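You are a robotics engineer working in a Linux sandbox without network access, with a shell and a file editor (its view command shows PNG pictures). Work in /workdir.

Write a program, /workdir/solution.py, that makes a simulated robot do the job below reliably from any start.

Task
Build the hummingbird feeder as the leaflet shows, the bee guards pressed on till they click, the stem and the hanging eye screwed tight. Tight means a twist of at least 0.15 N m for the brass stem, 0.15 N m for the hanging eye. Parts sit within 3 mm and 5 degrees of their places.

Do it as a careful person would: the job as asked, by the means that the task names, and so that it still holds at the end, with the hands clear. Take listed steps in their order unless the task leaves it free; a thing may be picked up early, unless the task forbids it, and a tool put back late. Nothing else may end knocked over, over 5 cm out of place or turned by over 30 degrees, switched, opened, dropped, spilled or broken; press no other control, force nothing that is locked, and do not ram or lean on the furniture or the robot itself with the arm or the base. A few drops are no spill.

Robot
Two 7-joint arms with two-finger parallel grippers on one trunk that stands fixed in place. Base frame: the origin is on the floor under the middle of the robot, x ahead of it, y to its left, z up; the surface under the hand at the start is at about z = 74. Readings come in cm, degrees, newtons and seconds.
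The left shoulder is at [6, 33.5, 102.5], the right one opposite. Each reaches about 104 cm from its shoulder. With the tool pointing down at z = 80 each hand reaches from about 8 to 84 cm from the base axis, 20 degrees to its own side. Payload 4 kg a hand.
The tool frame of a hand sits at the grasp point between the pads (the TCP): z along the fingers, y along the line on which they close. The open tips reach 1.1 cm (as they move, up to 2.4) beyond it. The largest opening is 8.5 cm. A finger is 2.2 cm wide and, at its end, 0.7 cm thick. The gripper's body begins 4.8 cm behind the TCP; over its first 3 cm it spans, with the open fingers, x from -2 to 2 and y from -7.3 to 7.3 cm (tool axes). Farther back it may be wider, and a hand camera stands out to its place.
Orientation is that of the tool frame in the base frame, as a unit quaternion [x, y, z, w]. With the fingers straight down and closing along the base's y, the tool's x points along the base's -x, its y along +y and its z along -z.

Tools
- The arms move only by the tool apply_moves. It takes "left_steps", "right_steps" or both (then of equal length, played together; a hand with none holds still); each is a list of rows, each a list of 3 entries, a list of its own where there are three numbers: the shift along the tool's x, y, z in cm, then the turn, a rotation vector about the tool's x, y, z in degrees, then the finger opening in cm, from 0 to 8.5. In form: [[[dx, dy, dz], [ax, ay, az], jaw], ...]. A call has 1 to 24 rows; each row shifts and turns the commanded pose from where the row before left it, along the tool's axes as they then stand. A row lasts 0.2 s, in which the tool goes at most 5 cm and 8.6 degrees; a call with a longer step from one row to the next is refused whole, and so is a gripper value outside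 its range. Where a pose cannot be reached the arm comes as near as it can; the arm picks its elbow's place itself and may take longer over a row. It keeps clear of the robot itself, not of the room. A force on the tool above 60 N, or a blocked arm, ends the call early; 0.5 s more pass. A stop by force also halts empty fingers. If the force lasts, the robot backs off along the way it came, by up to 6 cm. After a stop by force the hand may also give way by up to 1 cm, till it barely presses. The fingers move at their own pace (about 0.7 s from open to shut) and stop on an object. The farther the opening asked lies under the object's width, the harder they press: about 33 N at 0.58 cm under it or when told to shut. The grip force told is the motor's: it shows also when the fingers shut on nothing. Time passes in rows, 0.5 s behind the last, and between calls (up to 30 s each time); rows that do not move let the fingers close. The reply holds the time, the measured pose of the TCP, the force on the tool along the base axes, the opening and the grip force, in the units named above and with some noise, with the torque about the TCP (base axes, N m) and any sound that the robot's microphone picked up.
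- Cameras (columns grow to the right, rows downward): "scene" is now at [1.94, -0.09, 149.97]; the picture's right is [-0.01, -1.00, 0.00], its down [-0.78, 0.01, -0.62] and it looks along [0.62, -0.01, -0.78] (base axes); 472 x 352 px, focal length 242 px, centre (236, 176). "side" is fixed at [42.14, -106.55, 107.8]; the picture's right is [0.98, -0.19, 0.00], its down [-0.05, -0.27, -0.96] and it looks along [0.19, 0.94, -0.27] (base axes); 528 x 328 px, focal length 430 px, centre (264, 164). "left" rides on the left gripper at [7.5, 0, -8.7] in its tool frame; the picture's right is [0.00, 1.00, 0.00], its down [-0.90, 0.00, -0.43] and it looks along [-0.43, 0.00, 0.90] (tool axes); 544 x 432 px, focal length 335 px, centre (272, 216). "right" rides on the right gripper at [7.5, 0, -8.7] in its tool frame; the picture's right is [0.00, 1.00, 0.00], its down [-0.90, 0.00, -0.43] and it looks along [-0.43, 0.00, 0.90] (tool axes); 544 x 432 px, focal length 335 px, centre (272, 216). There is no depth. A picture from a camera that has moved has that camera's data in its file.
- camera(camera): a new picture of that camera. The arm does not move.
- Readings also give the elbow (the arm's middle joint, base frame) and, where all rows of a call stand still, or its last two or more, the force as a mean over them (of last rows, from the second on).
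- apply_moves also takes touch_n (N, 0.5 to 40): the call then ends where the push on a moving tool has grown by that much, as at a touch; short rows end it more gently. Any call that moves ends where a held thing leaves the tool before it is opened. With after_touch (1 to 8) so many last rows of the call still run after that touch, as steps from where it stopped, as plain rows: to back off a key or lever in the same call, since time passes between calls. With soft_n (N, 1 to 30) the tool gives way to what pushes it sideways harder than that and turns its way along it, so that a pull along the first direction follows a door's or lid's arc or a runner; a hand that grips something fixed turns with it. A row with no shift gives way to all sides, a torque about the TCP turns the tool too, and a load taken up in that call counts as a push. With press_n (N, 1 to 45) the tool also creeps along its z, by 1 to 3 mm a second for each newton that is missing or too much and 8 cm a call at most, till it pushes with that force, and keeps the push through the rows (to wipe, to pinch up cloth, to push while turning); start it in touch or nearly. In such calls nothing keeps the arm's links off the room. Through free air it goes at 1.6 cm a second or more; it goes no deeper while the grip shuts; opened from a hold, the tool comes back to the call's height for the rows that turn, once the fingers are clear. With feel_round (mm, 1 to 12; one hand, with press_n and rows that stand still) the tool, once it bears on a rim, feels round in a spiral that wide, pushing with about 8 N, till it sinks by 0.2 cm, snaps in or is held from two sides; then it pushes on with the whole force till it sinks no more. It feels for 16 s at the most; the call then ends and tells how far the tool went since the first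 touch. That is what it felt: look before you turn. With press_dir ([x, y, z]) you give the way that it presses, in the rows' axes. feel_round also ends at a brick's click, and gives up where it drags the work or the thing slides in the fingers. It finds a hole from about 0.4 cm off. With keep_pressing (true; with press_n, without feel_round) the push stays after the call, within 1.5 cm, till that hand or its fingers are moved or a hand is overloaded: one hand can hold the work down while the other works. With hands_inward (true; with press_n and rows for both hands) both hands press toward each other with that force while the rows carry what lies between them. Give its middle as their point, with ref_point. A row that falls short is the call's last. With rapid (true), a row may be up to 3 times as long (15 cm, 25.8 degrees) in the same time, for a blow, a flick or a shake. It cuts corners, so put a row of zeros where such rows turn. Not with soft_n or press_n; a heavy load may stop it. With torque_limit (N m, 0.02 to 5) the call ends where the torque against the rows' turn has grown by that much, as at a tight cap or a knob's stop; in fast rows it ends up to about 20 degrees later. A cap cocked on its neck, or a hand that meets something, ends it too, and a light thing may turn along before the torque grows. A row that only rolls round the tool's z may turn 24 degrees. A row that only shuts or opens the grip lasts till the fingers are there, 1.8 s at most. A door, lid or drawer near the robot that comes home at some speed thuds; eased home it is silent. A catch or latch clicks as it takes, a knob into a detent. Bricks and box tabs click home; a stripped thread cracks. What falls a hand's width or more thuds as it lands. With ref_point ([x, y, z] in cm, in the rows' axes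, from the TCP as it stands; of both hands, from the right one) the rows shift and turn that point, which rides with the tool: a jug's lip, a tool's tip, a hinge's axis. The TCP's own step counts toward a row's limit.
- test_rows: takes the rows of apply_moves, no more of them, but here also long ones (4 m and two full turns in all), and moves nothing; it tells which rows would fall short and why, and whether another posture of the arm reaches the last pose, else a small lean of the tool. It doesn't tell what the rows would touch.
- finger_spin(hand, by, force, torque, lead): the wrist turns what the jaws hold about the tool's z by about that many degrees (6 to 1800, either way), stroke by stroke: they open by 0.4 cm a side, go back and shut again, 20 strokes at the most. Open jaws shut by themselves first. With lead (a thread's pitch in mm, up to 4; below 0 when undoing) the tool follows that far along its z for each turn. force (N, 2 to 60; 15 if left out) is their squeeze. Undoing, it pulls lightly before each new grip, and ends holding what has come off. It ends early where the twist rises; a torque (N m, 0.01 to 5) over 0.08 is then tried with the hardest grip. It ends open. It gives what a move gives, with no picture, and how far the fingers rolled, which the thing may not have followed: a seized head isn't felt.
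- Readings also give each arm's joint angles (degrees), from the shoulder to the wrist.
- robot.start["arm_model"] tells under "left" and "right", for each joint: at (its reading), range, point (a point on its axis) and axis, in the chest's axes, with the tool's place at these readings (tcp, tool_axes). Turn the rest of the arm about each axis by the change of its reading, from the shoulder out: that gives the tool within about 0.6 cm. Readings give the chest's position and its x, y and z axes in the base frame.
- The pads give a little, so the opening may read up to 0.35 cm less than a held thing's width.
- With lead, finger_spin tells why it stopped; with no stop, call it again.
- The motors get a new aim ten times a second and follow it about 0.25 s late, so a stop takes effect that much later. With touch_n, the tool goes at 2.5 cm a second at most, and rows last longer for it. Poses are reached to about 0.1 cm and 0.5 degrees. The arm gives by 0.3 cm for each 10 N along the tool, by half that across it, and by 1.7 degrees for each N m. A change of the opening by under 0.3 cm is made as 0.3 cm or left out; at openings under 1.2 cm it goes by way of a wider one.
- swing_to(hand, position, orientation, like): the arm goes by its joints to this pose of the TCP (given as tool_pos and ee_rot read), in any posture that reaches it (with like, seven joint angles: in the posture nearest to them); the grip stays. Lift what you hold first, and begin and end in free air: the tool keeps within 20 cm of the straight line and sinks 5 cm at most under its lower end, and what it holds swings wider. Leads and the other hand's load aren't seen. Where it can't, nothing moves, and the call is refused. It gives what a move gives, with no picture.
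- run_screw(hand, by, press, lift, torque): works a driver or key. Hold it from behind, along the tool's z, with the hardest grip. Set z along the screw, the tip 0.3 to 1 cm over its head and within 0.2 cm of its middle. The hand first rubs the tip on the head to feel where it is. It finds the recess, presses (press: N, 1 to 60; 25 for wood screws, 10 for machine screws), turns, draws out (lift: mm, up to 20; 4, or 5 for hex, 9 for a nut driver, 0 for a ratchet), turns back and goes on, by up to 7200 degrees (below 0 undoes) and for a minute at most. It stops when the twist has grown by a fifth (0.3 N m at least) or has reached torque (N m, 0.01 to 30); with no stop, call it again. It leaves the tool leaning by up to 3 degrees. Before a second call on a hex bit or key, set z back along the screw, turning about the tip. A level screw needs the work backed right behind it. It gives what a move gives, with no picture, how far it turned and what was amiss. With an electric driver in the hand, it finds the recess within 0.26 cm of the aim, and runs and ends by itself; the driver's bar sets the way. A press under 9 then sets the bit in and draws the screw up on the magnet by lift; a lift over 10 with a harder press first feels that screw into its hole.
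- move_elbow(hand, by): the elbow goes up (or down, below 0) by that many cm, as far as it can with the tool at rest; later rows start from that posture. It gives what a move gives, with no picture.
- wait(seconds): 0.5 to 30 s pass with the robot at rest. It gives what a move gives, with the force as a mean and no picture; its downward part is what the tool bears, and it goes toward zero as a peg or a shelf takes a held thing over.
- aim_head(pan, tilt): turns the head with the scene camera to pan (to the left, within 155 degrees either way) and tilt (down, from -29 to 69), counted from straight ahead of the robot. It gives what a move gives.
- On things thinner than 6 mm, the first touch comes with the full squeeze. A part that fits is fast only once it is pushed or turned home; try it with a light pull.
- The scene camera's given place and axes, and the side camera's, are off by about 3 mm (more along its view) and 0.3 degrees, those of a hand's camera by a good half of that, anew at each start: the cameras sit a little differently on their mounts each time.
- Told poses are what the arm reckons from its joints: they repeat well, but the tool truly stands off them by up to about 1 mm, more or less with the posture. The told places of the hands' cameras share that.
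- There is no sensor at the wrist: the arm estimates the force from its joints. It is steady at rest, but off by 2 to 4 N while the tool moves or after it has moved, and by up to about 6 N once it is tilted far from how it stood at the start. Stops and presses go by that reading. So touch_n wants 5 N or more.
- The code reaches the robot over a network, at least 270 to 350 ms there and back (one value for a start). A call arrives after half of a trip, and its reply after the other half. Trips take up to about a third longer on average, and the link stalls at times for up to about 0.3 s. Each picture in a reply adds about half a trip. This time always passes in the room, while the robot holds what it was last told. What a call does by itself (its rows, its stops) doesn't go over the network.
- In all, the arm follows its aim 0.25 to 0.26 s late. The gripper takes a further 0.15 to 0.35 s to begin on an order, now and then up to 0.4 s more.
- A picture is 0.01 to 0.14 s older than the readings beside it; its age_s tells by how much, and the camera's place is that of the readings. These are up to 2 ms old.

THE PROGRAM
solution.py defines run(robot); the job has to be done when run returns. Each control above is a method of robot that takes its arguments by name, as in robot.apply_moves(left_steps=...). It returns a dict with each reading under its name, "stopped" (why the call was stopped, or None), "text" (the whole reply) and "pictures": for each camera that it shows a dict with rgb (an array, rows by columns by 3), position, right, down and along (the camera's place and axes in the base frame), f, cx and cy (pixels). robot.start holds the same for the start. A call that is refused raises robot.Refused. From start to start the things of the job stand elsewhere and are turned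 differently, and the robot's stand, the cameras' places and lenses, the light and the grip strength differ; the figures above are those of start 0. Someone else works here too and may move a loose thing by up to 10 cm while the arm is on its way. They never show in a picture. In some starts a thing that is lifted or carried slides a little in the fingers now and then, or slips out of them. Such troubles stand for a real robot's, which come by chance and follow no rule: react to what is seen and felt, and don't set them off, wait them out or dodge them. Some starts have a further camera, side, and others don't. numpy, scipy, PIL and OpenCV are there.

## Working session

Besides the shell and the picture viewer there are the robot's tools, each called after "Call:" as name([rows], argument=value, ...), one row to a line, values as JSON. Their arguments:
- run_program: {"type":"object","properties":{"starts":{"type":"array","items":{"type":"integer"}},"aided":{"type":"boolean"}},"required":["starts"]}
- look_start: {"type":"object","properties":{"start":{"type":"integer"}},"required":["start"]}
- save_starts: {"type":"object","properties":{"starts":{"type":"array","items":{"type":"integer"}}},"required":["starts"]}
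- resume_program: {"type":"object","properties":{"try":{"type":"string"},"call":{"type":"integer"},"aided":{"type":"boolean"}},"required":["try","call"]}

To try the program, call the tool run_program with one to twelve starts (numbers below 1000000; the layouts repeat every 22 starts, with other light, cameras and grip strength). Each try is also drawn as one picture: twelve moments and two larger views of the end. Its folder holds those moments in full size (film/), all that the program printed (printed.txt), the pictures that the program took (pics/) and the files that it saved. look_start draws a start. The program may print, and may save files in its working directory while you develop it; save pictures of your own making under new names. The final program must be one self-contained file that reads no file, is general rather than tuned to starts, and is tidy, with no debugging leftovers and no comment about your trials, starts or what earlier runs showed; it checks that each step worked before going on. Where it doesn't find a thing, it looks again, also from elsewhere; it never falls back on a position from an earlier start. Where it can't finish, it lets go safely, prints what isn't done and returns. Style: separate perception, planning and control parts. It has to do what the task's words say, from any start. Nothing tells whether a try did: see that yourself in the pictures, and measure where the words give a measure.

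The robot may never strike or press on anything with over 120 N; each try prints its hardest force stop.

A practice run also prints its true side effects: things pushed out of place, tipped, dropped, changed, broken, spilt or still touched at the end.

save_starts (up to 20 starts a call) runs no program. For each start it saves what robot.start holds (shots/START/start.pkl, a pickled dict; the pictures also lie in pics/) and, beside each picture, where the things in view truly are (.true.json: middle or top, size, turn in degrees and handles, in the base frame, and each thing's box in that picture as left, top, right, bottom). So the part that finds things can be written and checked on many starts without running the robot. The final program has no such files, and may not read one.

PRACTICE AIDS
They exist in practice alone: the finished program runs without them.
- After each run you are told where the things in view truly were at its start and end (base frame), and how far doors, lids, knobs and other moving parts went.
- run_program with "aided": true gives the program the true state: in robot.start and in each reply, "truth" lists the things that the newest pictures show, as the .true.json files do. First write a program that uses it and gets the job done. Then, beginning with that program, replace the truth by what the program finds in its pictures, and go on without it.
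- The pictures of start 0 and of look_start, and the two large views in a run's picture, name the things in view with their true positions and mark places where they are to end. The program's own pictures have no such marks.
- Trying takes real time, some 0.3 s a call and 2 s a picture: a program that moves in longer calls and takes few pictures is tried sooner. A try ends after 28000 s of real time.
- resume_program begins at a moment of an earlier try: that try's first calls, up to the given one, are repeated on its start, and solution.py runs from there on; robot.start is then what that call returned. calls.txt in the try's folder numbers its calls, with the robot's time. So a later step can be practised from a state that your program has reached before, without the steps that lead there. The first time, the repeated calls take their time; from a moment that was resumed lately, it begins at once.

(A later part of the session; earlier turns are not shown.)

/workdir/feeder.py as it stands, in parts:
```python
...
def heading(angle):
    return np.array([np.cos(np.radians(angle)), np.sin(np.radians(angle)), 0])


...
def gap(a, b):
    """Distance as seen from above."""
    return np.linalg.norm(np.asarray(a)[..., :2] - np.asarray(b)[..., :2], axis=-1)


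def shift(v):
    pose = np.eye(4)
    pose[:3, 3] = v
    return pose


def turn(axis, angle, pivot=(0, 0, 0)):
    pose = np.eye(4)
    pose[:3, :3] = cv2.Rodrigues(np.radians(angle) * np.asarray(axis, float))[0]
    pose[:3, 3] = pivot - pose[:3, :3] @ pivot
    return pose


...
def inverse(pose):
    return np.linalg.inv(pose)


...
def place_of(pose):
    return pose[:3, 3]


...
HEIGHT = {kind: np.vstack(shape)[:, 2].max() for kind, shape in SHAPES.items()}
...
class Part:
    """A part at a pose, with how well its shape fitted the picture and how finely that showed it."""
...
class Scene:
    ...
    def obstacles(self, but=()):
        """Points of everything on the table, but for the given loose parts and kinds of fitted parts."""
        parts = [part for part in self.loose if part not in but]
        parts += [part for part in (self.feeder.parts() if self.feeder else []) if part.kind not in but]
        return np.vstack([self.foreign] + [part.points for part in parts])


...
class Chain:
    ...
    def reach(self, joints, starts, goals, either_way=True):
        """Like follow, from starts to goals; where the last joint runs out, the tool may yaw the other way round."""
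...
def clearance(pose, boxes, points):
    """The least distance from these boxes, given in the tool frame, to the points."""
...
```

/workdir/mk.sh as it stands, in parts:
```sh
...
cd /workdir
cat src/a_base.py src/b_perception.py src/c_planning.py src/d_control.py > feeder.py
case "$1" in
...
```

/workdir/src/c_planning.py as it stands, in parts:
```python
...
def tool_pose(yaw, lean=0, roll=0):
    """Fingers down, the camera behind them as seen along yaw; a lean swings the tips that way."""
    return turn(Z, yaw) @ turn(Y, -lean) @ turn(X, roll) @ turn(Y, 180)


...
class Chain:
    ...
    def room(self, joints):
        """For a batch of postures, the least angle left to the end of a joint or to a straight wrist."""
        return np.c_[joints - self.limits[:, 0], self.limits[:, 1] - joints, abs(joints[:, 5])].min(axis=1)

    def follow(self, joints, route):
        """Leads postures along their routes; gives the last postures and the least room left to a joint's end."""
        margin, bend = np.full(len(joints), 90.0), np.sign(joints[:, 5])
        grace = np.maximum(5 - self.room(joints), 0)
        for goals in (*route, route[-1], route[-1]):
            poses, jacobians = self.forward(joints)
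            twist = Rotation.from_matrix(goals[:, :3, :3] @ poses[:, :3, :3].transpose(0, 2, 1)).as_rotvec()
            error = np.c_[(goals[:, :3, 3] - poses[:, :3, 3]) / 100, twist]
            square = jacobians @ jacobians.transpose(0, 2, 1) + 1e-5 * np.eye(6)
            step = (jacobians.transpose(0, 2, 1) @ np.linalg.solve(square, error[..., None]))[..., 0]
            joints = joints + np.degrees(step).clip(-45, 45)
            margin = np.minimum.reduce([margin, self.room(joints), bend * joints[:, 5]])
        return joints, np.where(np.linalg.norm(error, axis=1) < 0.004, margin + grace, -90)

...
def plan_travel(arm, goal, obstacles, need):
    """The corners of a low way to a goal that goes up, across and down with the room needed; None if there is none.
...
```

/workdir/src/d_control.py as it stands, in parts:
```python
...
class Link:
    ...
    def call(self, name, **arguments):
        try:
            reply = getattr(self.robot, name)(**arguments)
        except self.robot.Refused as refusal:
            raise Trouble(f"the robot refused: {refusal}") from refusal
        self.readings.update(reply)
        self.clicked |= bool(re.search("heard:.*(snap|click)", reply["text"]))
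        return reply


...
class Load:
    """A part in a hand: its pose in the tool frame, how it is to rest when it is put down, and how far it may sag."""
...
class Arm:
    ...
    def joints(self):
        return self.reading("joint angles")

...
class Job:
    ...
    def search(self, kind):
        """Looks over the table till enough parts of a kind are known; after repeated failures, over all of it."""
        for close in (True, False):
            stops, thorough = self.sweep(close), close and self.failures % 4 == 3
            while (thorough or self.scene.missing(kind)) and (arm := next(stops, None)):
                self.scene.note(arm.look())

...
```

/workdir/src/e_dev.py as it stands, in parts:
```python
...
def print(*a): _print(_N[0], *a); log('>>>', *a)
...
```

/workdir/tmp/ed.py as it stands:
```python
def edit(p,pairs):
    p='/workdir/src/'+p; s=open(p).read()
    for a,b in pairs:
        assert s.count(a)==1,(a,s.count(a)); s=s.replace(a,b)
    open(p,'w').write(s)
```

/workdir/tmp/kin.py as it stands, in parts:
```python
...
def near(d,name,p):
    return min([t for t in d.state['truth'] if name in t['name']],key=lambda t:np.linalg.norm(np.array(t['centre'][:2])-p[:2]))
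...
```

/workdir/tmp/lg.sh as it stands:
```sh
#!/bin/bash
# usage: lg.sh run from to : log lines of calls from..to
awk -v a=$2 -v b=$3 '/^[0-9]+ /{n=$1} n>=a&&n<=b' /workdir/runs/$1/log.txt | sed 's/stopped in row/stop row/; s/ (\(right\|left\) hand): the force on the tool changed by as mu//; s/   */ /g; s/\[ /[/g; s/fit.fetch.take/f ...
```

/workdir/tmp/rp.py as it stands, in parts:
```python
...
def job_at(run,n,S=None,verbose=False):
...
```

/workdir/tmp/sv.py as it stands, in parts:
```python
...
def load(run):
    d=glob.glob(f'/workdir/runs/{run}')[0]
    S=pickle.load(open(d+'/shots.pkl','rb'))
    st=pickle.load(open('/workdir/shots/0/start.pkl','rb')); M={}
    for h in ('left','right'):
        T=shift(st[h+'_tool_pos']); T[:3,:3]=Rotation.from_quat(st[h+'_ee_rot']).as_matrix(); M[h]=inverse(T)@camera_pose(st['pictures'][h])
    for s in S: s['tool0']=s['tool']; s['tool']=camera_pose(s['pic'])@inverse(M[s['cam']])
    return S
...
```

```bash
cd /workdir; sed -n 330,590p src/c_planning.py
```

```text
        across = max(0, -SIDE[arm.hand] * part.middle[1])
        costs = strain(arm, [lookout(part, way[0]) for way in ways], [way[0] for way in ways])
        costs += [way[3] + across / 5 + (np.inf if across > 25 else 0) for way in ways]

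        def cramped(index):
            """The cost of the things about a grasp, and of earlier failures with it."""
            pose, handle = ways[index][:2]
            boxes = closing_boxes(handle)
            if lowest(pose, boxes[6:]) < 0.8 or clearance(pose, boxes[10:], part.points) < 0.4:
                return np.inf
            stops = [shift(up * Z) @ pose for up in (0, 3, 6)] + [lookout(part, pose)]
            room = min(clearance(stop, boxes, obstacles) for stop in stops)
            failures = sum(nearly_same(pose, old) for old in scene.failed_grasps)
            return crowding(room, need) + 20 * max(0, 0.35 - room) + 5 * failures

        index, cost = cheapest(costs, cramped)
        if index is not None:
            options.append(Grasp(arm.hand, *ways[index][:3], cost))
    return min(options, key=lambda grasp: grasp.cost, default=None)


def plan_clearing(arms, scene, stray):
    """A fitted flower that hems in a stray one, its port, and a grasp to lift it off; None if there is none."""
    flowers = [(Part("flower", scene.feeder.seat("flower", port)), port) for port in scene.feeder.free_ports("guard")]
    points = scene.obstacles()
    for flower, port in sorted(flowers, key=lambda pair: gap(pair[0].middle, stray.middle)):
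        obstacles = np.vstack([points[gap(points, flower.middle) > 1.8], stray.points])
        if gap(flower.middle, stray.middle) < 4.5 and (grasp := plan_grasp(arms, flower, scene, True, obstacles)):
            return flower, port, grasp
    return None


def plan_drag(arms, scene, stray):
    """A hand and the poses in which its shut fingertips, resting on a stray guard, draw it out between two ports."""
    feeder, obstacles = scene.feeder, scene.obstacles()
    bearing = azimuth(stray.middle - feeder.place)
    bearing -= wrap(bearing - azimuth(feeder.pose[:3, 0]) - 36, 72)
    radii = max(gap(stray.middle, feeder.place), 2.6), 6.2
    spots = [upright(spot, stray.points[:, 2].max())
             for spot in (stray.middle, *(feeder.place + radius * heading(bearing) for radius in radii))]
    ways = list(itertools.product(range(0, 360, 20), (3, 7, 12), (-0.7, -0.35, 0, 0.35, 0.7)))
    stages = [[spot @ turn(heading(bearing + 90), lean) @ shift(outward * heading(bearing) + finger_end(SHUT) * Z)
               @ tool_pose(yaw) for yaw, lean, outward in ways] for spot in spots]
    stages.insert(0, [shift(5 * Z) @ pose for pose in stages[0]])
    options = []
    for arm in arms:
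        index, cost = cheapest(
            strain(arm, *stages) + [lean / 6 + outward for _, lean, outward in ways],
            lambda i: 3 * crowding(min(clearance(stage[i], gripper_boxes(SHUT), obstacles) for stage in stages), 0.1))
        if index is not None:
            options.append((cost, arm.hand, [stage[index] for stage in stages]))
    return min(options, key=lambda option: option[0])[1:] if options else None


def free_radius(scene, places):
    """How far each place is from the nearest thing on the table; the inside of the ring doesn't count as free."""
    rings = [gap(places, ring.middle) - PERCH_RADIUS for ring in scene.known("ring")]
    return np.min([cKDTree(scene.obstacles()[:, :2]).query(places[:, :2])[0], *rings], axis=0)


def plan_site(scene, dish):
    """Where to build the feeder, and the loose parts that are in the way there."""
    near = (gap(scene.CELLS, BEST_SITE) < 10) & (scene.room > 15)
    places = np.vstack([scene.CELLS[near], at_height(dish.pose, TABLE)[None, :3, 3]])
    costs = (gap(places, BEST_SITE) / 4) ** 2 + 1.5 * (np.arange(len(places)) < len(places) - 1)
    others = [part for part in scene.loose if part is not dish]
    spare = np.array([cKDTree(part.points[:, :2]).query(places[:, :2])[0] - (8.8 if part.kind == "ring" else 12.3)
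                      for part in others])
    for part, room in zip(others, spare):
        costs += np.where(room < 0, 7 if part.kind in BIG else 4, 0.3 * np.maximum(2 - room, 0))
    best = costs.argmin()
    return places[best], [part for part, room in zip(others, spare) if room[best] < 0]


def plan_push(arms, scene, part):
    """A hand, the pose in which its open fingers come up to the perch, and a push that takes the feeder to a good site.

    Where a part is given, the push leads away from it.
    """
    feeder, options, lengths = scene.feeder, [], np.arange(4, 16)
    rooms = [(old, 12.3) for old in scene.loose if old is not part] + [(part, 13.5)] * bool(part)
    obstacles = np.vstack([scene.obstacles()] + [old.points for old, _ in rooms])
    for yaw in azimuth(feeder.place - part.middle) + np.arange(-75, 76, 15) if part else range(0, 360, 15):
        sites = feeder.place + lengths[:, None] * heading(yaw)
        costs = lengths / 2 + (gap(sites, BEST_SITE) / 4) ** 2 + 4 * sum(
            np.maximum(room - gap(old.points[:, None], sites).min(axis=0), 0) for old, room in rooms)
        push = sites[costs.argmin()] - feeder.place
        start = upright(feeder.place - 11.9 * heading(yaw), TABLE + 3.2) @ tool_pose(yaw)
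        stages = [shift(8 * Z) @ start], [start], [shift(push) @ start]
        cost = costs.min() + crowding(
            min(clearance(shift(up * Z) @ start, gripper_boxes(OPEN), obstacles) for up in (0, 3, 6)), 0.3)
        options += [(cost + strain(arm, *stages)[0], arm.hand, start, push) for arm in arms]
    cost, *plan = min(options, key=lambda option: option[0])
    return plan if np.isfinite(cost) else None


def plan_put_down(arm, scene, keep_off, place=None):
    """The tool pose that rests the held part on the given place, or else on a free one."""
    load, attitude = arm.load, arm.load.attitude
    obstacles = scene.obstacles()
    if place is None:
        cells = scene.CELLS[::2, ::2][scene.room[::2, ::2] > RADIUS[load.kind] + 6]
        spare = np.minimum(free_radius(scene, cells), gap(cells, keep_off) - 13) - RADIUS[load.kind]
        ranges = gap(cells, arm.chain.shoulder)
        bother = (gap(cells, place_of(arm.pose)) / 12 + gap(cells, keep_off) / 15 + np.maximum(7 - spare, 0) / 1.5
                  + np.maximum(abs(ranges - 52) - 8, 0) / 2 + np.maximum(8 - SIDE[arm.hand] * cells[:, 1], 0) / 5)
        order = [index for index in np.argsort(bother) if spare[index] > 2][:100:5]
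        places = list(zip(cells[order], bother[order]))
    else:
        places = [(place, 0)]
    level = shift(-carry(attitude, HEIGHT[load.kind] / 2 * Z)) @ attitude
    level = shift((TABLE - carry(level, np.vstack(SHAPES[load.kind]))[:, 2].min()) * Z) @ level
    boxes = gripper_boxes(load.release)
    poses, next_grips, costs = [], [], []
    for (spot, cost), spin in itertools.product(places, range(0, 360, 20)):
        rest = Part(load.kind, shift(spot * [1, 1, 0]) @ turn(Z, spin) @ level)
        pose = rest.pose @ inverse(load.pose)
        too_low = max(0, 0.1 - lowest(pose, finger_boxes(arm.width)[:2]), 0.6 - lowest(pose, boxes[4:]))
        poses.append(shift(too_low * Z) @ pose)
        next_grips.append(raising_grip(rest) if rest.lying else pose)
        costs.append(cost)
    if not poses:
        return None
    costs = costs + strain(arm, [shift(7 * Z) @ pose for pose in poses], poses) + strain(arm, next_grips) / 2
    index, _ = cheapest(costs, lambda i: crowding(clearance(poses[i], boxes, obstacles), 0.8) + crowding(
        min(clearance(next_grips[i] @ shift(-back * Z), boxes, obstacles) for back in (0, 6)), 1.2))
    return None if index is None else poses[index]


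def plan_seating(arm, scene):
    """The tool pose that has the held part on its seat, and the port chosen (None on the feeder's axis)."""
    load, feeder = arm.load, scene.feeder
    options = [(feeder.seat(load.kind, port) @ turn(Z, spin) @ inverse(load.pose), port)
               for port in feeder.free_ports(load.kind) for spin in range(0, 360, 8)]
    stages = [[shift(8 * Z) @ pose for pose, _ in options], [pose for pose, _ in options]]
    if load.kind in THREAD_TRAVEL:
        stages += [[turn(Z, angle, feeder.place) @ pose for pose, _ in options] for angle in (-95, -190)]
    costs = strain(arm, *stages) + [gap(place_of(pose), place_of(arm.pose)) / 6 for pose, _ in options]
    obstacles = scene.obstacles(but=["cover", "dish"] + ["stem", "moat"] * (load.kind in ("moat", "eye"))
                                + ["flower"] * (load.kind == "guard"))
    boxes = gripper_boxes(load.release)
    index, _ = cheapest(costs, lambda i: crowding(
        min(clearance(shift(up * Z) @ options[i][0], boxes, obstacles) for up in (0, 3, 6)), 0.3))
    return None if index is None else options[index]


def plan_hover(arm, scene, seated, marks):
    """A pose near the seat from which the camera sees the marked points past the held part."""
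    load = arm.load
    entry = shift((ENTRY[load.kind] - SEAT[load.kind]) * Z) @ seated
    back, aside = unit(seated[:3, 0] * [-1, -1, 0]), seated[:3, 1]
    obstacles = scene.obstacles()
    poses, costs = [], []
    for up, backward, sideways in itertools.product((1.5, 2.5, 3.5, 4.5, 6, 8, 11), (0, 1.5, 3, 5),
                                                    (0, 3, -3, 6, -6, 12, -12, 15, -15)):
        pose = shift(up * Z + backward * back + sideways * aside) @ entry
        pixels = load.view.project(carry(load.view.tool @ inverse(pose), marks))
        in_view = all(load.view.clear(pixels + side).all() for side in ((8, 8), (8, -8), (-8, 8), (-8, -8)))
        poses.append(pose)
        costs.append(up + 0.4 * backward + 0.4 * abs(sideways) + (0 if in_view else 50 - 2 * up))

    def in_the_way(index):
        way = path(at_height(entry, poses[index][2, 3]), poses[index], 1, 10)
        return crowding(min(clearance(step, arm.boxes, obstacles) for step in way), 1)

    index, _ = cheapest(costs + strain(arm, poses) / 4, in_the_way)
    return shift(6 * Z) @ entry if index is None else poses[index]


def plan_travel(arm, goal, obstacles, need):
    """The corners of a low way to a goal that goes up, across and down with the room needed; None if there is none.

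    On its way across, the tool may hop over things or go round them, and it may yaw either way round.
    """
    start, boxes = arm.pose, arm.boxes
    need = min(need, max(clearance(goal, boxes, obstacles) - 0.1, 0.7))

    def free(pose):
        return lowest(pose, boxes) > 1.2 and clearance(pose, boxes, obstacles) > need

    def clear_lifts(pose):
        least = next((up for up in range(25) if free(shift(up * Z) @ pose)), 25)
        return least + np.array([0, 3, 6, 10, 15])

    ways = np.array(list(itertools.product(clear_lifts(start), clear_lifts(goal), (0, 5, 11, 18),
                                           (0, 10, -10, 22, -22), (0, 1))))
    firsts, seconds = (np.array([shift(up * Z) @ pose for up in ups]) for pose, ups in zip((start, goal), ways.T))
    middles = blend(firsts, seconds, [0.5], ways[:, 4] > 0)[0]
    middles[:, :3, 3] += ways[:, 2:3] * Z + ways[:, 3:4] * heading(azimuth(place_of(goal) - place_of(start)) + 90)
    corners = np.array([np.broadcast_to(start, firsts.shape), firsts, middles, seconds,
                        np.broadcast_to(goal, firsts.shape)])
    route = [poses for here, there, count in zip(corners, corners[1:], (3, 10, 10, 3))
             for poses in blend(here, there, np.arange(1, count + 1) / count)]
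    ends, margin = arm.chain.follow(np.tile(arm.joints, (len(ways), 1)), route)
    costs = abs(ways) @ [1, 0.7, 1.2, 0.3 if arm.load else 0.8, 15] + 2 * np.maximum(15 - arm.chain.room(ends), 0)
    index, _ = cheapest(costs + np.where(margin < 2, np.inf, np.maximum(12 - margin, 0)), lambda i: 0 if all(
        free(pose) for leg in (1, 2) for pose in path(corners[leg, i], corners[leg + 1, i], 1.5, 8)) else np.inf)
    if index is None:
        return None
    return corners[[1, 2, 3, 4] if ways[index, 2:].any() else [1, 3, 4], index]


def plan_rise(arm, height):
    """The pose so far above the tool, or less far where the arm would be stretched out there."""
    poses = np.array([shift(up * Z) @ arm.pose for up in np.linspace(height, 0, 5)])
    return poses[np.argmax(arm.chain.reach(arm.joints, arm.pose, poses, False)[1] > 10)]


def plan_press(arm, scene, port):
    """The pose in which the shut fingertips rest on a guard that is home."""
    top = carry(scene.feeder.seat("guard", port), HEIGHT["guard"] * Z)
    ways = list(itertools.product(range(0, 360, 15), (0, 10, -10)))
    poses = [shift(top) @ tool_pose(yaw, lean) @ shift(-finger_end(SHUT) * Z) for yaw, lean in ways]
    costs = strain(arm, [shift(4 * Z) @ pose for pose in poses], poses) + [abs(lean) / 2 for _, lean in ways]
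    obstacles = scene.feeder.part("stem").points
    index, _ = cheapest(costs, lambda i: crowding(
        min(clearance(shift(up * Z) @ poses[i], gripper_boxes(SHUT), obstacles) for up in (0, 3, 6)), 0.8))
    return None if index is None else poses[index]


def plan_turning_grip(arm, feeder, kind):
    """An upright pose on the stem's collar or the eye's ring from which the hand can give half a turn."""
    yaws = azimuth(feeder.part("eye").pose[:3, 1]) + np.array([0, 180]) if kind == "eye" else range(0, 360, 15)
    poses = [upright(feeder.place, TABLE + TURNING_GRIP[kind][0]) @ tool_pose(yaw) for yaw in yaws]
    costs = strain(arm, [shift(5 * Z) @ pose for pose in poses],
                   *([turn(Z, angle, feeder.place) @ pose for pose in poses] for angle in (0, -95, -190)))
    return poses[costs.argmin()] if np.isfinite(costs.min()) else None


def plan_hold(arm, worker, scene):
    """The pose in which the shut fingertips bear on the cover, between two ports on the arm's own side."""
    feeder = scene.feeder
    obstacles = np.vstack([scene.obstacles(but=["cover", "dish"]), gripper_points(worker)])
    poses, costs = [], []
    for angle, skew, lean in itertools.product(azimuth(feeder.pose[:3, 0]) + 36 + 72 * np.arange(5),
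                                               (0, 12, -12, 24, -24, 36, -36), (35, -35, 42, -42)):
        spot = feeder.place + 5.7 * heading(angle) + (SEAT["cover"] + PLATE_TOP) * Z
        corner = np.array([1.1 * np.sign(lean), 0, finger_end(SHUT)])
        poses.append(shift(spot) @ tool_pose(angle + skew + 180 * (lean > 0), lean) @ shift(-corner))
        costs.append(abs(wrap(angle + skew - 90 * SIDE[arm.hand])) / 10 + abs(skew) / 12 + abs(lean - 35) / 12)
    costs = costs + strain(arm, [pose @ shift(-12 * Z) for pose in poses], poses)
    index, _ = cheapest(costs, lambda i: crowding(min(
        clearance(shift(up * Z) @ poses[i], gripper_boxes(SHUT), obstacles) for up in (0, 2.5)), 0.3))
    return None if index is None else poses[index]


def plan_nut_grip(arm, holder, scene, swing):
    """A leaning pose on the stem's nut, with the stem passing beside the palm, that can swing clockwise."""
    obstacles = np.vstack([scene.obstacles(but=["stem", "cover", "dish"]), gripper_points(holder)])
    nut = scene.feeder.place + (SEAT["stem"] + 0.85) * Z
    poses = [shift(nut) @ tool_pose(yaw, lean) @ shift([0.1 * -np.sign(lean), 0, -1.9])
             for yaw in range(0, 360, 10) for lean in (25, -25)]
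    arcs = [[turn(Z, -swing * share, nut) @ pose for pose in poses] for share in (0, 0.5, 1)]
    costs = strain(arm, [shift(12 * Z) @ pose for pose in poses], *arcs)
    boxes = gripper_boxes(NUT_OPENING)
    index, _ = cheapest(costs, lambda i: crowding(min(
        clearance(shift(up * Z) @ arc[i], boxes, obstacles) for arc in arcs for up in (0, 5, 10)), 1.0))
    return None if index is None else poses[index]
```

```bash
cd /workdir; cat src/e_dev.py; grep -l "out of reach" runs/04*/log.txt runs/03*/log.txt | head -40; grep -h -o "out of reach[^|]*" runs/04*/log.txt | cut -c1-160 | sort | uniq -c | sort -rn | head -20
```

```text
# ---- development only
import pickle, sys, time, traceback
np.set_printoptions(suppress=True, precision=2, linewidth=200)
_LOG = open("log.txt", "w"); _SHOTS = []; _N = [0]; _JOB = []
_KIND = {'nectar dish':'dish','perch ring':'ring','feeder cover':'cover','flower':'flower','bee guard':'guard','ant moat':'moat','brass stem':'stem','hanging eye':'eye'}
_print = print
def log(*a): _print(*a, file=_LOG, flush=True)
def print(*a): _print(_N[0], *a); log('>>>', *a)
def _stack():
    f = sys._getframe(2); names = []
    while f:
        n = f.f_code.co_name
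        if n not in ('call', 'play', 'wrapped', 'attempt', 'build', 'run', '<module>', 'picture', '<listcomp>', '_call') and 'self' in f.f_locals and isinstance(f.f_locals['self'], (Job, Arm)): names.append(n)
        f = f.f_back
    return '.'.join(names[::-1])
_call0 = Link.call
def _call(self, name, **k):
    _N[0] += 1
    try: r = _call0(self, name, **k)
    except Trouble as t: log(_N[0], _stack(), name, 'REFUSED', t); _N[0] -= 1; raise
    R = self.readings
    if name == 'camera':
        h = k['camera']; arm = _JOB[0].arms.get(h)
        pic = dict(r['pictures'][h]); pic['rgb'] = cv2.imencode('.png', pic['rgb'])[1]
        _SHOTS.append(dict(n=_N[0], tag=_stack(), cam=h, pic=pic, truth=r.get('truth'), tool=arm.pose, width=arm.width, table=arm.table, mount=arm.mount_error,
                           load=arm.load and (arm.load.kind, arm.load.pose), feeder=_JOB[0].feeder and (_JOB[0].feeder.pose.copy(), dict(_JOB[0].feeder.fitted), list(_JOB[0].feeder.ports))))
        log(_N[0], _stack(), 'shot', len(_SHOTS) - 1)
    else:
        h = k.get('hand') or ('left' if 'left_steps' in k else 'right' if 'right_steps' in k else _JOB[0].arm.hand)
        arm = _JOB[0].arms[h]; lean, yaw = split(arm.pose[None])
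        extra = ' | '.join(l[:70] for l in r['text'].split('\n') if l and not l.startswith(('left_', 'right_', 'chest', 'head pan', 'time')) and 'joints allow' not in l)
        log(_N[0], _stack(), f"{R['time']:.0f}s", h[0], len(k.get(h + '_steps', ())), place_of(arm.pose), f'y{yaw[0]:.0f} l{np.degrees(np.linalg.norm(lean)):.1f}', 'w', arm.width, 'F', np.round(arm.reading('wrist_force')).astype(int), 'M', arm.reading('moment')[2], 'q', np.round(arm.joints).astype(int), extra)
    return r
Link.call = _call
def _truth(kind, p):
    T = [t for t in (_JOB[0].link.readings.get('truth') or []) if _KIND.get(t['name']) == kind]
    if not T: return ''
    t = min(T, key=lambda t: gap(t['centre'], p)); return f"true {t['centre']} yaw {t['yaw']} tilt {t['tilt']} err {(np.asarray(p) - t['centre'])[:2]}"
def _trace(owner, name, show):
    f = globals()[name] if owner is None else getattr(owner, name)
    def wrapped(*a, **k):
        t = time.process_time(); r = f(*a, **k); text = show(r, *a)
        if text is not None: log('     ', name, f'({time.process_time() - t:.1f})', text)
        return r
    if owner is None: globals()[name] = wrapped
    else: setattr(owner, name, wrapped)
def _p(part): return f'{part.kind} {part.middle} t{tilt_of(part.pose):.0f} q{part.quality:.2f} {_truth(part.kind, part.middle)}'
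def _t(pose):
    if pose is None: return 'None'
    lean, yaw = split(pose[None]); return f'{place_of(pose)} y{yaw[0]:.0f} l{np.degrees(np.linalg.norm(lean)):.0f}'
_trace(Job, 'sight', lambda r, *a: _p(r))
_trace(Job, 'first_look', lambda r, j: f'{[a.mount_error for a in j.arms.values()]} foreign {len(j.scene.foreign)}\n' + '\n'.join('         ' + _p(p) for p in j.scene.loose))
_trace(None, "plan_grasp", lambda r, arms, part, *s: f'{part.kind} ' + (f'{r.hand} {r.purpose} {r.cost:.1f} {_t(r.pose)}' if r else 'None'))
_trace(None, 'plan_site', lambda r, *a: f'{r[0]} {[p.kind for p in r[1]]}')
_trace(None, 'plan_seating', lambda r, *a: f'{_t(r[0])} port {r[1]}' if r else 'None')
for _n in ('plan_put_down', 'plan_hold', 'plan_nut_grip'): _trace(None, _n, lambda r, *a: _t(r))
_trace(None, 'measure_held', lambda r, v, part: 'None' if r is None else f'shift {place_of(r) - place_of(part.pose)} ' + _p(Part(part.kind, r)))
_trace(Feeder, 'follow', lambda r, f, v: f"{r} {f.place[:2]} spin {azimuth(f.pose[:3, 0]):.1f} {_truth('dish', f.place)}")
_trace(Feeder, 'centre_on_brass', lambda r, f, *a: None if r else 'no')
_trace(Feeder, 'find_ports', lambda r, f, v: f"{r} spin {azimuth(f.pose[:3, 0]):.1f} {_truth('cover', f.place)}")
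_trace(Feeder, 'port_place', lambda r, f, v, port: f"{r} off {r - f.seat('cover', port)[:3, 3] - PORT_TOP * Z}")
_trace(Feeder, 'shows', lambda r, f, v, kind, port: f"{kind} {r} {_truth(kind, place_of(f.seat(kind, port)))}")
def run(robot):
    job = Job(robot); _JOB.append(job); t = time.time()
    try: job.build()
    except Exception: log(traceback.format_exc()); _print(traceback.format_exc()[-700:])
    finally:
        pickle.dump(_SHOTS, open('shots.pkl', 'wb')); _print(f"{_N[0]} calls, {job.link.readings['time']:.0f} s robot, {time.time() - t:.0f} s real")
_trace(None, 'find_stray', lambda r, *a: 'None' if r is None else _p(r) + f' bottom {r.bottom:.2f}')
_trace(None, 'plan_push', lambda r, *a: 'None' if r is None else f'{r[0]} {_t(r[1])} {r[2]}')
_trace(None, 'plan_drag', lambda r, *a: 'None' if r is None else f'{r[0]} ' + ' '.join(_t(p) for p in r[1]))
runs/043_start128/log.txt
runs/034_start59/log.txt
      1 out of reach, approached as far as the arm can: row 11 (row 
```

```bash
cd /workdir; grep -n "out of reach" runs/043_start128/log.txt runs/034_start59/log.txt | cut -c1-400; cat runs/043_start128/printed.txt | head -30; grep -n "out of reach" runs/043_start128/calls.txt | head
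```

```text
runs/043_start128/log.txt:656:391 install.put_on.fetch.put_down.travel.move 923s l 24 [ 88.51  37.01 100.44] y53 l30.5 w 2.13 F [-2  0 -1] M -0.01 q [  3  70 -26   1  44  83 125] left hand out of reach, approached as far as the arm can: row 11 (row 
runs/034_start59/log.txt:606:375 withdraw.park.move._play 911s r 1 [ 77.08 -27.62  99.87] y-135 l8.4 w 8.52 F [ 1 -1 -1] M 0.0 q [  2  67 -28   2  21 105  41] right hand out of reach, approached as far as the arm can: row 1 (row 
110 Trouble: the brass stem has slid in the fingers.
179 The brass stem took a twist of 0.28 N m.
185 The brass stem took a twist of 0.07 N m.
237 Trouble: the fingers missed the flower.
392 Trouble: the left arm didn't get through: None.
393 Trouble: the left arm didn't get through: None.
394 Trouble: the left arm didn't get through: None.
529 The hanging eye took a twist of 0.38 N m.
532 The feeder is built.
537 calls, 1312 s robot, 1910 s real
```

```bash
cd /workdir; bash tmp/lg.sh 043_start128 378 412 260; sed -n 388,396p runs/043_start128/calls.txt | cut -c1-400
```

```text
378 install.put_on.line_up.look shot 97
 measure_held (0.0) shift [0. -0.01 -0. ] moat [54.36 7.35 91.6 ] t0 q1.00 
 centre_on_brass (0.0) no
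 follow (0.0) True [51.91 5.83] spin -85.5 
379 install.put_on.insert.move 891s l 2 [51.87 5.76 92.57] y37 l0.3 w 4.83 F [-1 2 -1] M -0.07 q [8 43 -42 78 29 70 90] 
380 install.put_on.insert.feel 896s l 23 [51.93 5.8 88.15] y37 l0.3 w 4.83 F [-1 1 3] M -0.03 q [9 46 -41 81 31 65 89] 
381 install.put_on.let_go.grip 898s l 2 [51.93 5.8 88.15] y37 l0.3 w 6.45 F [0 1 -1] M -0.05 q [9 46 -41 81 31 65 89] 
382 install.put_on.rise.move 900s l 5 [51.88 5.87 94.81] y37 l0.2 w 6.45 F [-1 0 -1] M 0.03 q [8 42 -43 75 28 74 92] 
383 install.put_on.confirm.look shot 98
 follow (0.0) True [51.85 5.8 ] spin -85.5 
 shows (0.0) moat True 
 plan_grasp (0.1) eye left bring 21.4 [88.53 36.86 77.18] y53 l30
384 install.put_on.fetch.take.travel.move 907s l 24 [85.87 35.24 104.86] y53 l30.4 w 3.72 F [0 1 -1] M 0.03 q [2 61 -28 15 45 82 120] 
385 install.put_on.fetch.take.travel.move 909s l 7 [85.81 35.29 83.8 ] y53 l30.4 w 3.72 F [-1 1 0] M -0.06 q [-3 65 -24 48 51 53 98] 
386 install.put_on.fetch.take.sight.look shot 99
 sight (0.2) eye [88.17 35.41 74.78] t103 q0.85 
 plan_grasp (0.1) eye left bring 20.3 [88.72 36.97 77.18] y53 l30
387 install.put_on.fetch.take.pinch.travel.move 915s l 20 [88.64 37. 80.31] y53 l30.3 w 3.72 F [-1 1 -1] M -0.09 q [-3 72 -25 36 50 54 103] 
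388 install.put_on.fetch.take.pinch.feel 917s l 7 [88.68 36.95 77.16] y53 l30.3 w 3.72 F [-1 1 -1] M -0.09 q [-3 75 -24 37 51 52 102] 
389 install.put_on.fetch.take.pinch.grip 919s l 2 [88.68 36.96 77.17] y53 l30.2 w 2.13 F [0 1 0] M -0.11 q [-3 75 -24 37 51 52 102] 
390 install.put_on.fetch.take.pinch.look shot 100
 measure_held (0.0) shift [-0.13 0.07 0. ] eye [88.02 35.49 74.78] t103 q1.00 
 plan_put_down (0.2) [64.56 26.6 77.16] y93 l30
391 install.put_on.fetch.put_down.travel.move 923s l 24 [88.51 37.01 100.44] y53 l30.5 w 2.13 F [-2 0 -1] M -0.01 q [3 70 -26 1 44 83 125] left hand out of reach, approached as far as the arm can: row 11 (row 
392 install.put_on.fetch.put_down.travel.move 926s l 8 [78.67 29.8 90.22] y68 l32.1 w 2.13 F [-2 1 -1] M -0.2 q [9 54 -12 58 44 59 77] 
>>> Trouble: the left arm didn't get through: None.
 plan_put_down (0.2) [64.56 26.6 77.16] y93 l30
393 recover.free_hand.put_down.travel.move 930s l 17 [71.56 29.88 84.32] y81 l31.8 w 2.13 F [-1 0 -3] M -0.08 q [14 53 -6 70 44 57 57] 
>>> Trouble: the left arm didn't get through: None.
 plan_put_down (0.2) [64.56 26.6 77.16] y93 l30
394 recover.free_hand.put_down.travel.move 934s l 12 [67.87 28.71 81.37] y87 l31.1 w 2.13 F [-2 1 -2] M -0.27 q [16 54 -5 75 44 57 47] 
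>>> Trouble: the left arm didn't get through: None.
 plan_put_down (0.2) [64.56 28.6 77.16] y93 l30
395 recover.free_hand.put_down.travel.move 936s l 7 [66.36 29.64 79.95] y90 l30.9 w 2.13 F [0 0 -2] M -0.05 q [16 54 -4 77 43 56 44] 
396 recover.free_hand.put_down.feel 940s l 12 [66.3 29.78 78.1 ] y90 l30.8 w 2.13 F [-1 1 -2] M -0.1 q [16 56 -4 78 44 54 43] 
397 recover.free_hand.put_down.let_go.grip 941s l 2 [66.29 29.77 78.12] y90 l31.0 w 3.72 F [-1 1 -2] M -0.15 q [16 56 -4 78 44 54 42] 
398 recover.free_hand.put_down.rise.move 942s l 1 [65.4 29.16 81.28] y92 l30.3 w 3.72 F [-1 1 -2] M -0.23 q [16 52 -5 78 42 58 44] 
399 recover.park.travel.move 946s l 12 [48.63 46.45 98.42] y89 l0.3 w 3.72 F [0 0 0] M 0.08 q [-34 24 -24 90 11 68 99] 
400 recover.look_over.travel.move 949s l 11 [65.38 28.82 96.09] y60 l0.2 w 8.52 F [-1 1 -1] M 0.18 q [-8 46 -28 57 20 81 105] 
401 recover.look_over.look shot 101
402 recover.find_feeder.look_over.travel.move 953s l 12 [50.46 5.06 100.08] y30 l0.3 w 8.52 F [-1 1 0] M 0.05 q [12 36 -37 72 22 79 102] 
403 recover.find_feeder.look_over.look shot 102
 follow (0.0) True [51.93 5.75] spin -84.5 
404 install.retrieve.look_round.look_over.travel.move 957s l 13 [51.89 -0.21 95.28] y90 l14.9 w 8.52 F [0 1 -1] M -0.02 q [35 48 -16 54 22 91 41] 
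405 install.retrieve.look_round.look_over.look shot 103
 follow (0.0) True [51.82 5.86] spin -85.5 
406 install.retrieve.look_round.look_over.travel.move 962s l 17 [57.94 5.87 95.22] y180 l15.1 w 8.52 F [0 0 0] M -0.04 q [23 55 -4 38 -3 101 -26] 
407 install.retrieve.look_round.look_over.look shot 104
 follow (0.0) True [51.84 5.62] spin -84.5 
408 install.retrieve.look_round.look_over.travel.move 967s l 17 [51.88 11.7 95.33] y-90 l15.0 w 8.52 F [0 1 0] M 0.0 q [24 28 12 89 -23 62 -92] 
409 install.retrieve.look_round.look_over.look shot 105
 follow (0.0) True [51.9 5.79] spin -84.5 
410 install.retrieve.look_round.look_over.travel.move 973s l 24 [48.75 8.64 95.26] y129 l10.6 w 8.52 F [-1 -1 -1] M 0.09 q [16 24 -17 96 6 50 17] 
411 install.retrieve.look_round.look_over.travel.move 978s l 20 [45.89 5.84 95.16] y0 l15.1 w 8.52 F [0 1 0] M -0.02 q [10 28 -44 100 38 55 110] 
412 install.retrieve.look_round.look_over.look shot 106
 follow (0.0) True [51.99 5.77] spin -84.5 
 centre_on_brass (0.0) no
 follow (0.0) True [51.89 5.73] spin -85.5 
 shows (0.1) eye False 
 centre_on_brass (0.0) no
 follow (0.0) True [51.86 5.81] spin -84.5 
 shows (0.1) eye False 
 centre_on_brass (0.0) no
 follow (0.0) True [51.91 5.62] spin -84.5 
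 shows (0.1) eye False 
 centre_on_brass (0.0) no
 follow (0.0) True [51.87 5.78] spin -84.5 
 shows (0.1) eye False 
 find_stray (0.7) None
388 917.0 s apply_moves
389 918.9 s apply_moves
390 919.2 s camera
391 922.8 s apply_moves
392 925.6 s apply_moves
393 930.1 s apply_moves
394 933.7 s apply_moves
395 936.3 s apply_moves
396 939.5 s apply_moves
```

```bash
cd /workdir/tmp; cat > t_reach.py <<'E'
from rp import *
job=job_at('043_start128',390)
a=job.arms['left']; print(a.chain.limits.tolist()); print(place_of(a.pose),a.joints)
S=load('043_start128'); s=[s for s in S if s['n']==390][0]
eye=Part('eye',shift([88.02,35.49,74.78])@turn(heading(53+90),-103)@shift(-HEIGHT['eye']/2*Z))
f=job.scene.obstacles(); near=f[(gap(f,place_of(a.pose))<22)]
print(len(near), near[:,2].max()); top=near[near[:,2]>85]; print(top.min(0),top.max(0))
for up in range(0,30,3):
    p=shift(up*Z)@a.pose
    e,m=a.chain.reach(a.joints,a.pose,p[None],False)
    print(up,round(clearance(p,a.boxes,f),2),e.round(0),m.round(1))
E
python3 t_reach.py; cat ed.py; cat mockall.sh
```

```text
[[-175.0, 175.0], [-126.0, 126.0], [-175.0, 175.0], [2.0, 145.0], [-175.0, 175.0], [-117.0, 117.0], [-175.0, 175.0]]
[88.68 36.96 77.17] [ -3.  75. -24.  37.  51.  52. 102.]
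646 107.0
[84. 16. 87.] [110.  33. 107.]
0 0.52 [[ -3.  75. -24.  36.  51.  53. 102.]] [33.9]
3 0.49 [[ -3.  73. -25.  35.  50.  55. 104.]] [33.3]
6 0.52 [[ -3.  71. -26.  34.  49.  58. 106.]] [31.9]
9 0.49 [[ -3.  70. -27.  32.  48.  61. 108.]] [29.7]
12 0.52 [[ -2.  69. -27.  29.  48.  65. 110.]] [26.7]
15 0.49 [[ -1.  68. -28.  24.  47.  69. 113.]] [22.4]
18 0.52 [[ -0.  68. -28.  18.  46.  73. 117.]] [16.2]
21 1.09 [[  2.  70. -29.   6.  46.  81. 123.]] [3.9]
24 1.76 [[ -0.  64. -30.  17.  46.  78. 119.]] [-90.]
27 2.05 [[ 12.  81. -28. -34.  47. 101. 140.]] [-90.]
def edit(p,pairs):
    p='/workdir/src/'+p; s=open(p).read()
    for a,b in pairs:
        assert s.count(a)==1,(a,s.count(a)); s=s.replace(a,b)
    open(p,'w').write(s)
cd /workdir; (timeout 570 python3 tmp/mock.py 0 1 2 3 4 5 6 7 8 9 10 > tmp/o1.txt 2>&1 &  timeout 570 python3 tmp/mock.py 11 12 13 14 15 16 17 18 19 20 21 > tmp/o2.txt 2>&1; wait); cat tmp/o1.txt tmp/o2.txt | sed 's/swing left; //g;s/swing right; //g;s/The feeder is built./OK/' | cut -c1-300
```

```bash
cd /workdir/tmp; cp -r ../src src_ctx12a; python3 - <<'E'
from ed import edit
edit('d_control.py',[('''        self.readings.update(reply)
        self.clicked |= bool(re.search("heard:.*(snap|click)", reply["text"]))
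        return reply
''','''        self.readings.update(reply)
        self.clicked |= bool(re.search("heard:.*(snap|click)", reply["text"]))
        return {**reply, "stopped": "out of reach"} if "out of reach" in reply["text"] else reply
''')])
edit('c_planning.py',[('''    def follow(self, joints, route):
        """Leads postures along their routes; gives the last postures and the least room left to a joint's end."""
        margin, bend = np.full(len(joints), 90.0), np.sign(joints[:, 5])
        grace = np.maximum(5 - self.room(joints), 0)
''','''    def leeway(self, joints):
        """Like room, but shy of a nearly straight elbow, where the model's error decides what is in reach."""
        return np.minimum(self.room(joints), joints[:, 3] - 10)

    def follow(self, joints, route):
        """Leads postures along their routes; gives the last postures and the least leeway on the way."""
        margin, bend = np.full(len(joints), 90.0), np.sign(joints[:, 5])
        grace = np.maximum(5 - self.leeway(joints), 0)
'''),('''[margin, self.room(joints), bend * joints[:, 5]]''','''[margin, self.leeway(joints), bend * joints[:, 5]]''')])
E
cd /workdir; ./mk.sh; cd tmp; cat >> t_reach.py <<'E'
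a.load=Load('eye',inverse(a.pose)@eye.pose,eye.pose,2.13,3.7,0)
goal=shift([64.56,26.6,78.66])@tool_pose(93,30)
for need in (1.5,.8,.3):
    c=plan_travel(a,goal,f,need); print(need,None if c is None else [place_of(p).round(1).tolist() for p in c])
E
python3 t_reach.py | tail -3; cat mock.py | head -80
```

```text
1.5 None
0.8 [[88.7, 37.0, 97.2], [72.7, 41.0, 88.9], [64.6, 26.6, 80.7], [64.6, 26.6, 78.7]]
0.3 [[88.7, 37.0, 81.2], [64.6, 26.6, 80.7], [64.6, 26.6, 78.7]]
import sys,pickle,time,os; sys.path[:0]=['/workdir','/workdir/tmp']
import feeder as F
from feeder import *
import lay, data
np.set_printoptions(suppress=True,precision=1,linewidth=200)
def parts_of(s):
    out=[]
    for t in lay.things(s):
        k=data.NAMES.get(t['name'])
        if not k: continue
        if k=='stem': pose=resting(k,t['centre'],95.4,t['yaw'])
        elif k=='eye': pose=resting(k,t['centre'],103,t['yaw']-90)
        else: pose=resting(k,t['centre'],0,t['yaw'])
        if not any(gap(o.middle,t['centre'])<1.5 for o in out): out.append(Part(k,pose))
    return out
class Mock:
    Refused=RuntimeError
    def __init__(s,st): s.start=st; s.calls=0; s.rows=0; s.notes=[]; s.pic=st['pictures']['left']; s.t0=None
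    def bind(s,job):
        s.job=job; s.tool0=job.arms['left'].pose; s.w={h:8.5 for h in SIDE}; s.grasp=None
    def out(s,h,pose,q,stopped=None,text='heard: snap'):
        return {h+'_tool_pos':place_of(pose),h+'_ee_rot':Rotation.from_matrix(pose[:3,:3]).as_quat(),h+'_joint angles':q,h+'_width':s.w[h],'stopped':stopped,'text':text,h+'_moment':[0,0,0.35*(s.w[h]<3)]}
    def apply_moves(s,**k):
        h='left' if 'left_steps' in k else 'right'; a=s.job.arms[h]; pose=a.pose; q=a.joints[None]; s.calls+=1
        rows=k[h+'_steps']; assert 1<=len(rows)<=24
        obst=s.job.scene.obstacles(); route=[]
        for d,r,j in rows:
            s.rows+=1
            assert np.linalg.norm(d)<=5 and (np.linalg.norm(r)<=8.6 or np.linalg.norm(r[:2])<1e-3 and np.linalg.norm(r)<=24),(d,r)
            st=shift(d); st[:3,:3]=Rotation.from_rotvec(r,degrees=True).as_matrix(); pose=pose@st; route.append(pose[None])
        q,m=a.chain.follow(q,route)
        if m[0]<1 and sum('MARGIN' in n for n in s.notes)<2: s.notes.append(f'MARGIN {m[0]:.0f} {h} {sys._getframe(4).f_code.co_name}/{sys._getframe(5).f_code.co_name} {q[0]}')
        if sys._getframe(4).f_code.co_name=='hold_down' and 'touch_n' in k and k['touch_n']==6: pose=shift(0.6*Z)@pose
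        s.w[h]=j if j>0 else (a.load.width if a.load else s.grasp or 0.5)
        return s.out(h,pose,q[0])
    def wait(s,seconds): return {'text':''}
    def swing_to(s,hand,position,orientation,like):
        a=s.job.arms[hand]; s.notes.append(f'swing {hand}'); q,m=a.chain.follow(np.array([like]),[a.home[None]]); return s.out(hand,a.home,q[0])
    def camera(s,camera):
        T=s.job.arms[camera].pose@inverse(s.tool0); p=dict(s.pic); p['position']=carry(T,p['position'])
        for n in('right','down','along'): p[n]=T[:3,:3]@p[n]
        s.calls+=1
        return {'pictures':{camera:p},'text':''}
def play(seed):
    st=pickle.load(open(f'shots/{seed}/start.pkl','rb')); m=Mock(st); job=Job(m); m.bind(job)
    parts=parts_of(seed); sc=job.scene
    def first_look():
        for a in job.sweep(False): a.table=np.array([130,160,120.])
        sc.loose=list(parts); C=sc.CELLS; sc.viewed[:]=True; sc.bare=(C[...,0]>23)&(C[...,0]<100)&(abs(C[...,1])<72); sc.finish_chart()
        for kind in COUNT:
            while sc.missing(kind):
                p=sc.CELLS[(free_radius(sc,sc.CELLS.reshape(-1,3)).reshape(sc.room.shape)>RADIUS[kind]+4)&(sc.room>14)]; m.notes.append('added '+kind); sc.loose.append(Part(kind,resting(kind,p[np.random.RandomState(0).randint(len(p))],FALLEN_TILTS.get(kind,(0,))[0]*(kind in THREAD_TRAVEL),0)))
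    job.first_look=first_look
    sc.note=lambda v: list(sc.loose)
    def sight(arm,part):
        m.calls+=1
        if part not in sc.loose: sc.loose.append(part)
        part.pose=resting(part.kind,part.middle,*( (0,azimuth(part.pose[:3,0])) if part.standing else (FALLEN_TILTS[part.kind][0],azimuth(part.pose[:3,2]))))
        return part
    job.sight=sight
    p0=job.pinch
    def pinch(arm,part,grasp):
        m.grasp=grasp.handle.width; p0(arm,part,grasp); lean=np.degrees(np.linalg.norm(split(grasp.pose[None])[0]))
        if grasp.purpose!='fit' or lean>1: m.notes.append(f'{part.kind}:{grasp.purpose}{lean:.0f}')
    job.pinch=pinch
    F.measure_held=lambda v,p: p.pose
    h0=F.plan_hold
    def ph(a,w,sc):
        r=h0(a,w,sc); m.notes.append('hold None' if r is None else f'hold {azimuth(place_of(r)-sc.feeder.place):.0f}/{azimuth(-r[:3,2]):.0f}'); return r
    F.plan_hold=ph
    n=[0]
    def follow(f,v):
        if sys._getframe(2).f_code.co_name=='screw_down':
            n[0]+=1
            if n[0]%8>4: f.pose=f.pose@turn(Z,-33)
        return True
    Feeder.follow=follow; Feeder.shows=lambda *a: True; Feeder.find_ports=lambda *a: True
    Feeder.port_place=lambda f,v,port: f.seat('cover',port)[:3,3]
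    F.print=lambda *a: m.notes.append(' '.join(a)) if 'twist' not in a[0] else None
    t=time.time(); job.build()
```

```bash
cd /workdir; bash tmp/mockall.sh
```

```text
0 354 2756 26s [57. -1.] stem:raise40; hold -101/-90; flower:fit15; eye:bring0; eye:raise45; hold -96/-96; OK
1 352 2704 26s [53. -1.] stem:raise40; hold -101/-90; guard:fit15; guard:fit8; eye:bring0; eye:raise45; hold -96/-96; OK
2 353 2737 27s [62.1 -1.2] stem:bring0; stem:raise40; hold -101/-90; guard:fit15; guard:fit15; guard:fit8; guard:fit15; eye:bring0; eye:raise45; hold -96/-96; OK
3 343 2711 25s [46. -3.] cover:fit15; stem:raise40; hold -101/-90; flower:fit8; guard:fit8; moat:fit15; eye:raise45; hold -95/-84; OK; swing left
4 363 2826 21s [49.  1.] stem:raise40; hold -101/-90; flower:fit8; guard:fit15; guard:fit15; eye:bring0; eye:raise45; hold -95/-84; OK; swing left
5 359 2705 26s [50.  5.] cover:fit8; stem:raise40; hold -101/-90; guard:fit15; eye:raise45; hold -95/-84; OK
6 344 2691 25s [45.9  5.1] stem:bring0; stem:raise40; hold -101/-90; guard:fit15; moat:fit15; eye:raise45; hold -95/-84; OK; swing right
7 376 2897 22s [46.  5.] stem:bring19; stem:raise40; hold -101/-90; flower:fit8; flower:fit8; flower:fit15; guard:fit8; moat:fit15; eye:bring0; eye:raise45; hold -95/-84; OK; swing left
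8 351 2735 26s [49.5 -0.9] stem:bring40; stem:raise40; hold -101/-90; flower:fit15; flower:bring32; eye:raise45; hold -95/-84; OK; swing left
9 345 2727 25s [44.  4.] stem:raise40; dish:fit8; cover:fit8; hold -101/-90; guard:fit8; moat:fit15; eye:raise45; hold -95/-84; OK
10 370 2829 28s [48.  0.] stem:raise40; hold 112/90; flower:fit8; flower:bring24; guard:fit15; guard:bring32; eye:raise45; hold 51/72; OK; swing right
11 366 2853 27s [50. -2.] stem:bring0; stem:raise40; hold -101/-90; flower:fit8; moat:fit15; eye:bring15; eye:raise45; hold -96/-96; OK
12 364 2851 27s [49.  2.] dish:fit8; stem:raise40; hold -101/-90; flower:fit8; guard:bring24; moat:fit15; eye:raise45; hold -95/-84; OK; swing left
13 356 2821 20s [49. -2.] stem:raise40; hold -101/-90; flower:fit15; guard:bring24; guard:fit8; eye:raise45; hold -96/-96; OK
14 376 2919 22s [41.  3.] stem:bring0; stem:raise40; hold -100/-78; guard:fit15; guard:fit8; guard:bring24; eye:bring0; eye:raise45; hold -95/-84; OK
15 354 2767 25s [50.  0.] stem:bring15; stem:raise40; hold -101/-90; flower:fit8; flower:fit8; eye:raise45; hold -96/-96; OK
16 364 2762 27s [48. -2.] stem:raise40; hold -101/-90; guard:bring24; eye:raise45; hold -96/-96; OK; swing left
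17 365 2858 27s [45. -1.] added guard; stem:bring0; stem:raise40; hold -101/-90; flower:fit8; flower:bring32; guard:fit15; moat:fit8; eye:raise45; hold -95/-84; OK; swing left
18 362 2754 27s [54.  6.] stem:bring15; stem:raise40; hold -101/-90; flower:fit15; eye:raise45; hold -96/-96; OK
19 376 2881 29s [43.  6.] stem:bring0; stem:raise40; hold -101/-90; flower:fit8; moat:bring24; eye:raise45; hold -95/-84; OK
20 342 2700 21s [46. -6.] stem:bring0; stem:raise40; hold -101/-90; flower:fit8; moat:fit8; eye:raise45; hold -95/-84; OK; swing right
21 366 2823 28s [50.  0.] stem:bring0; stem:raise40; hold -101/-90; flower:fit15; flower:fit8; moat:bring32; eye:raise45; hold -95/-84; OK
```

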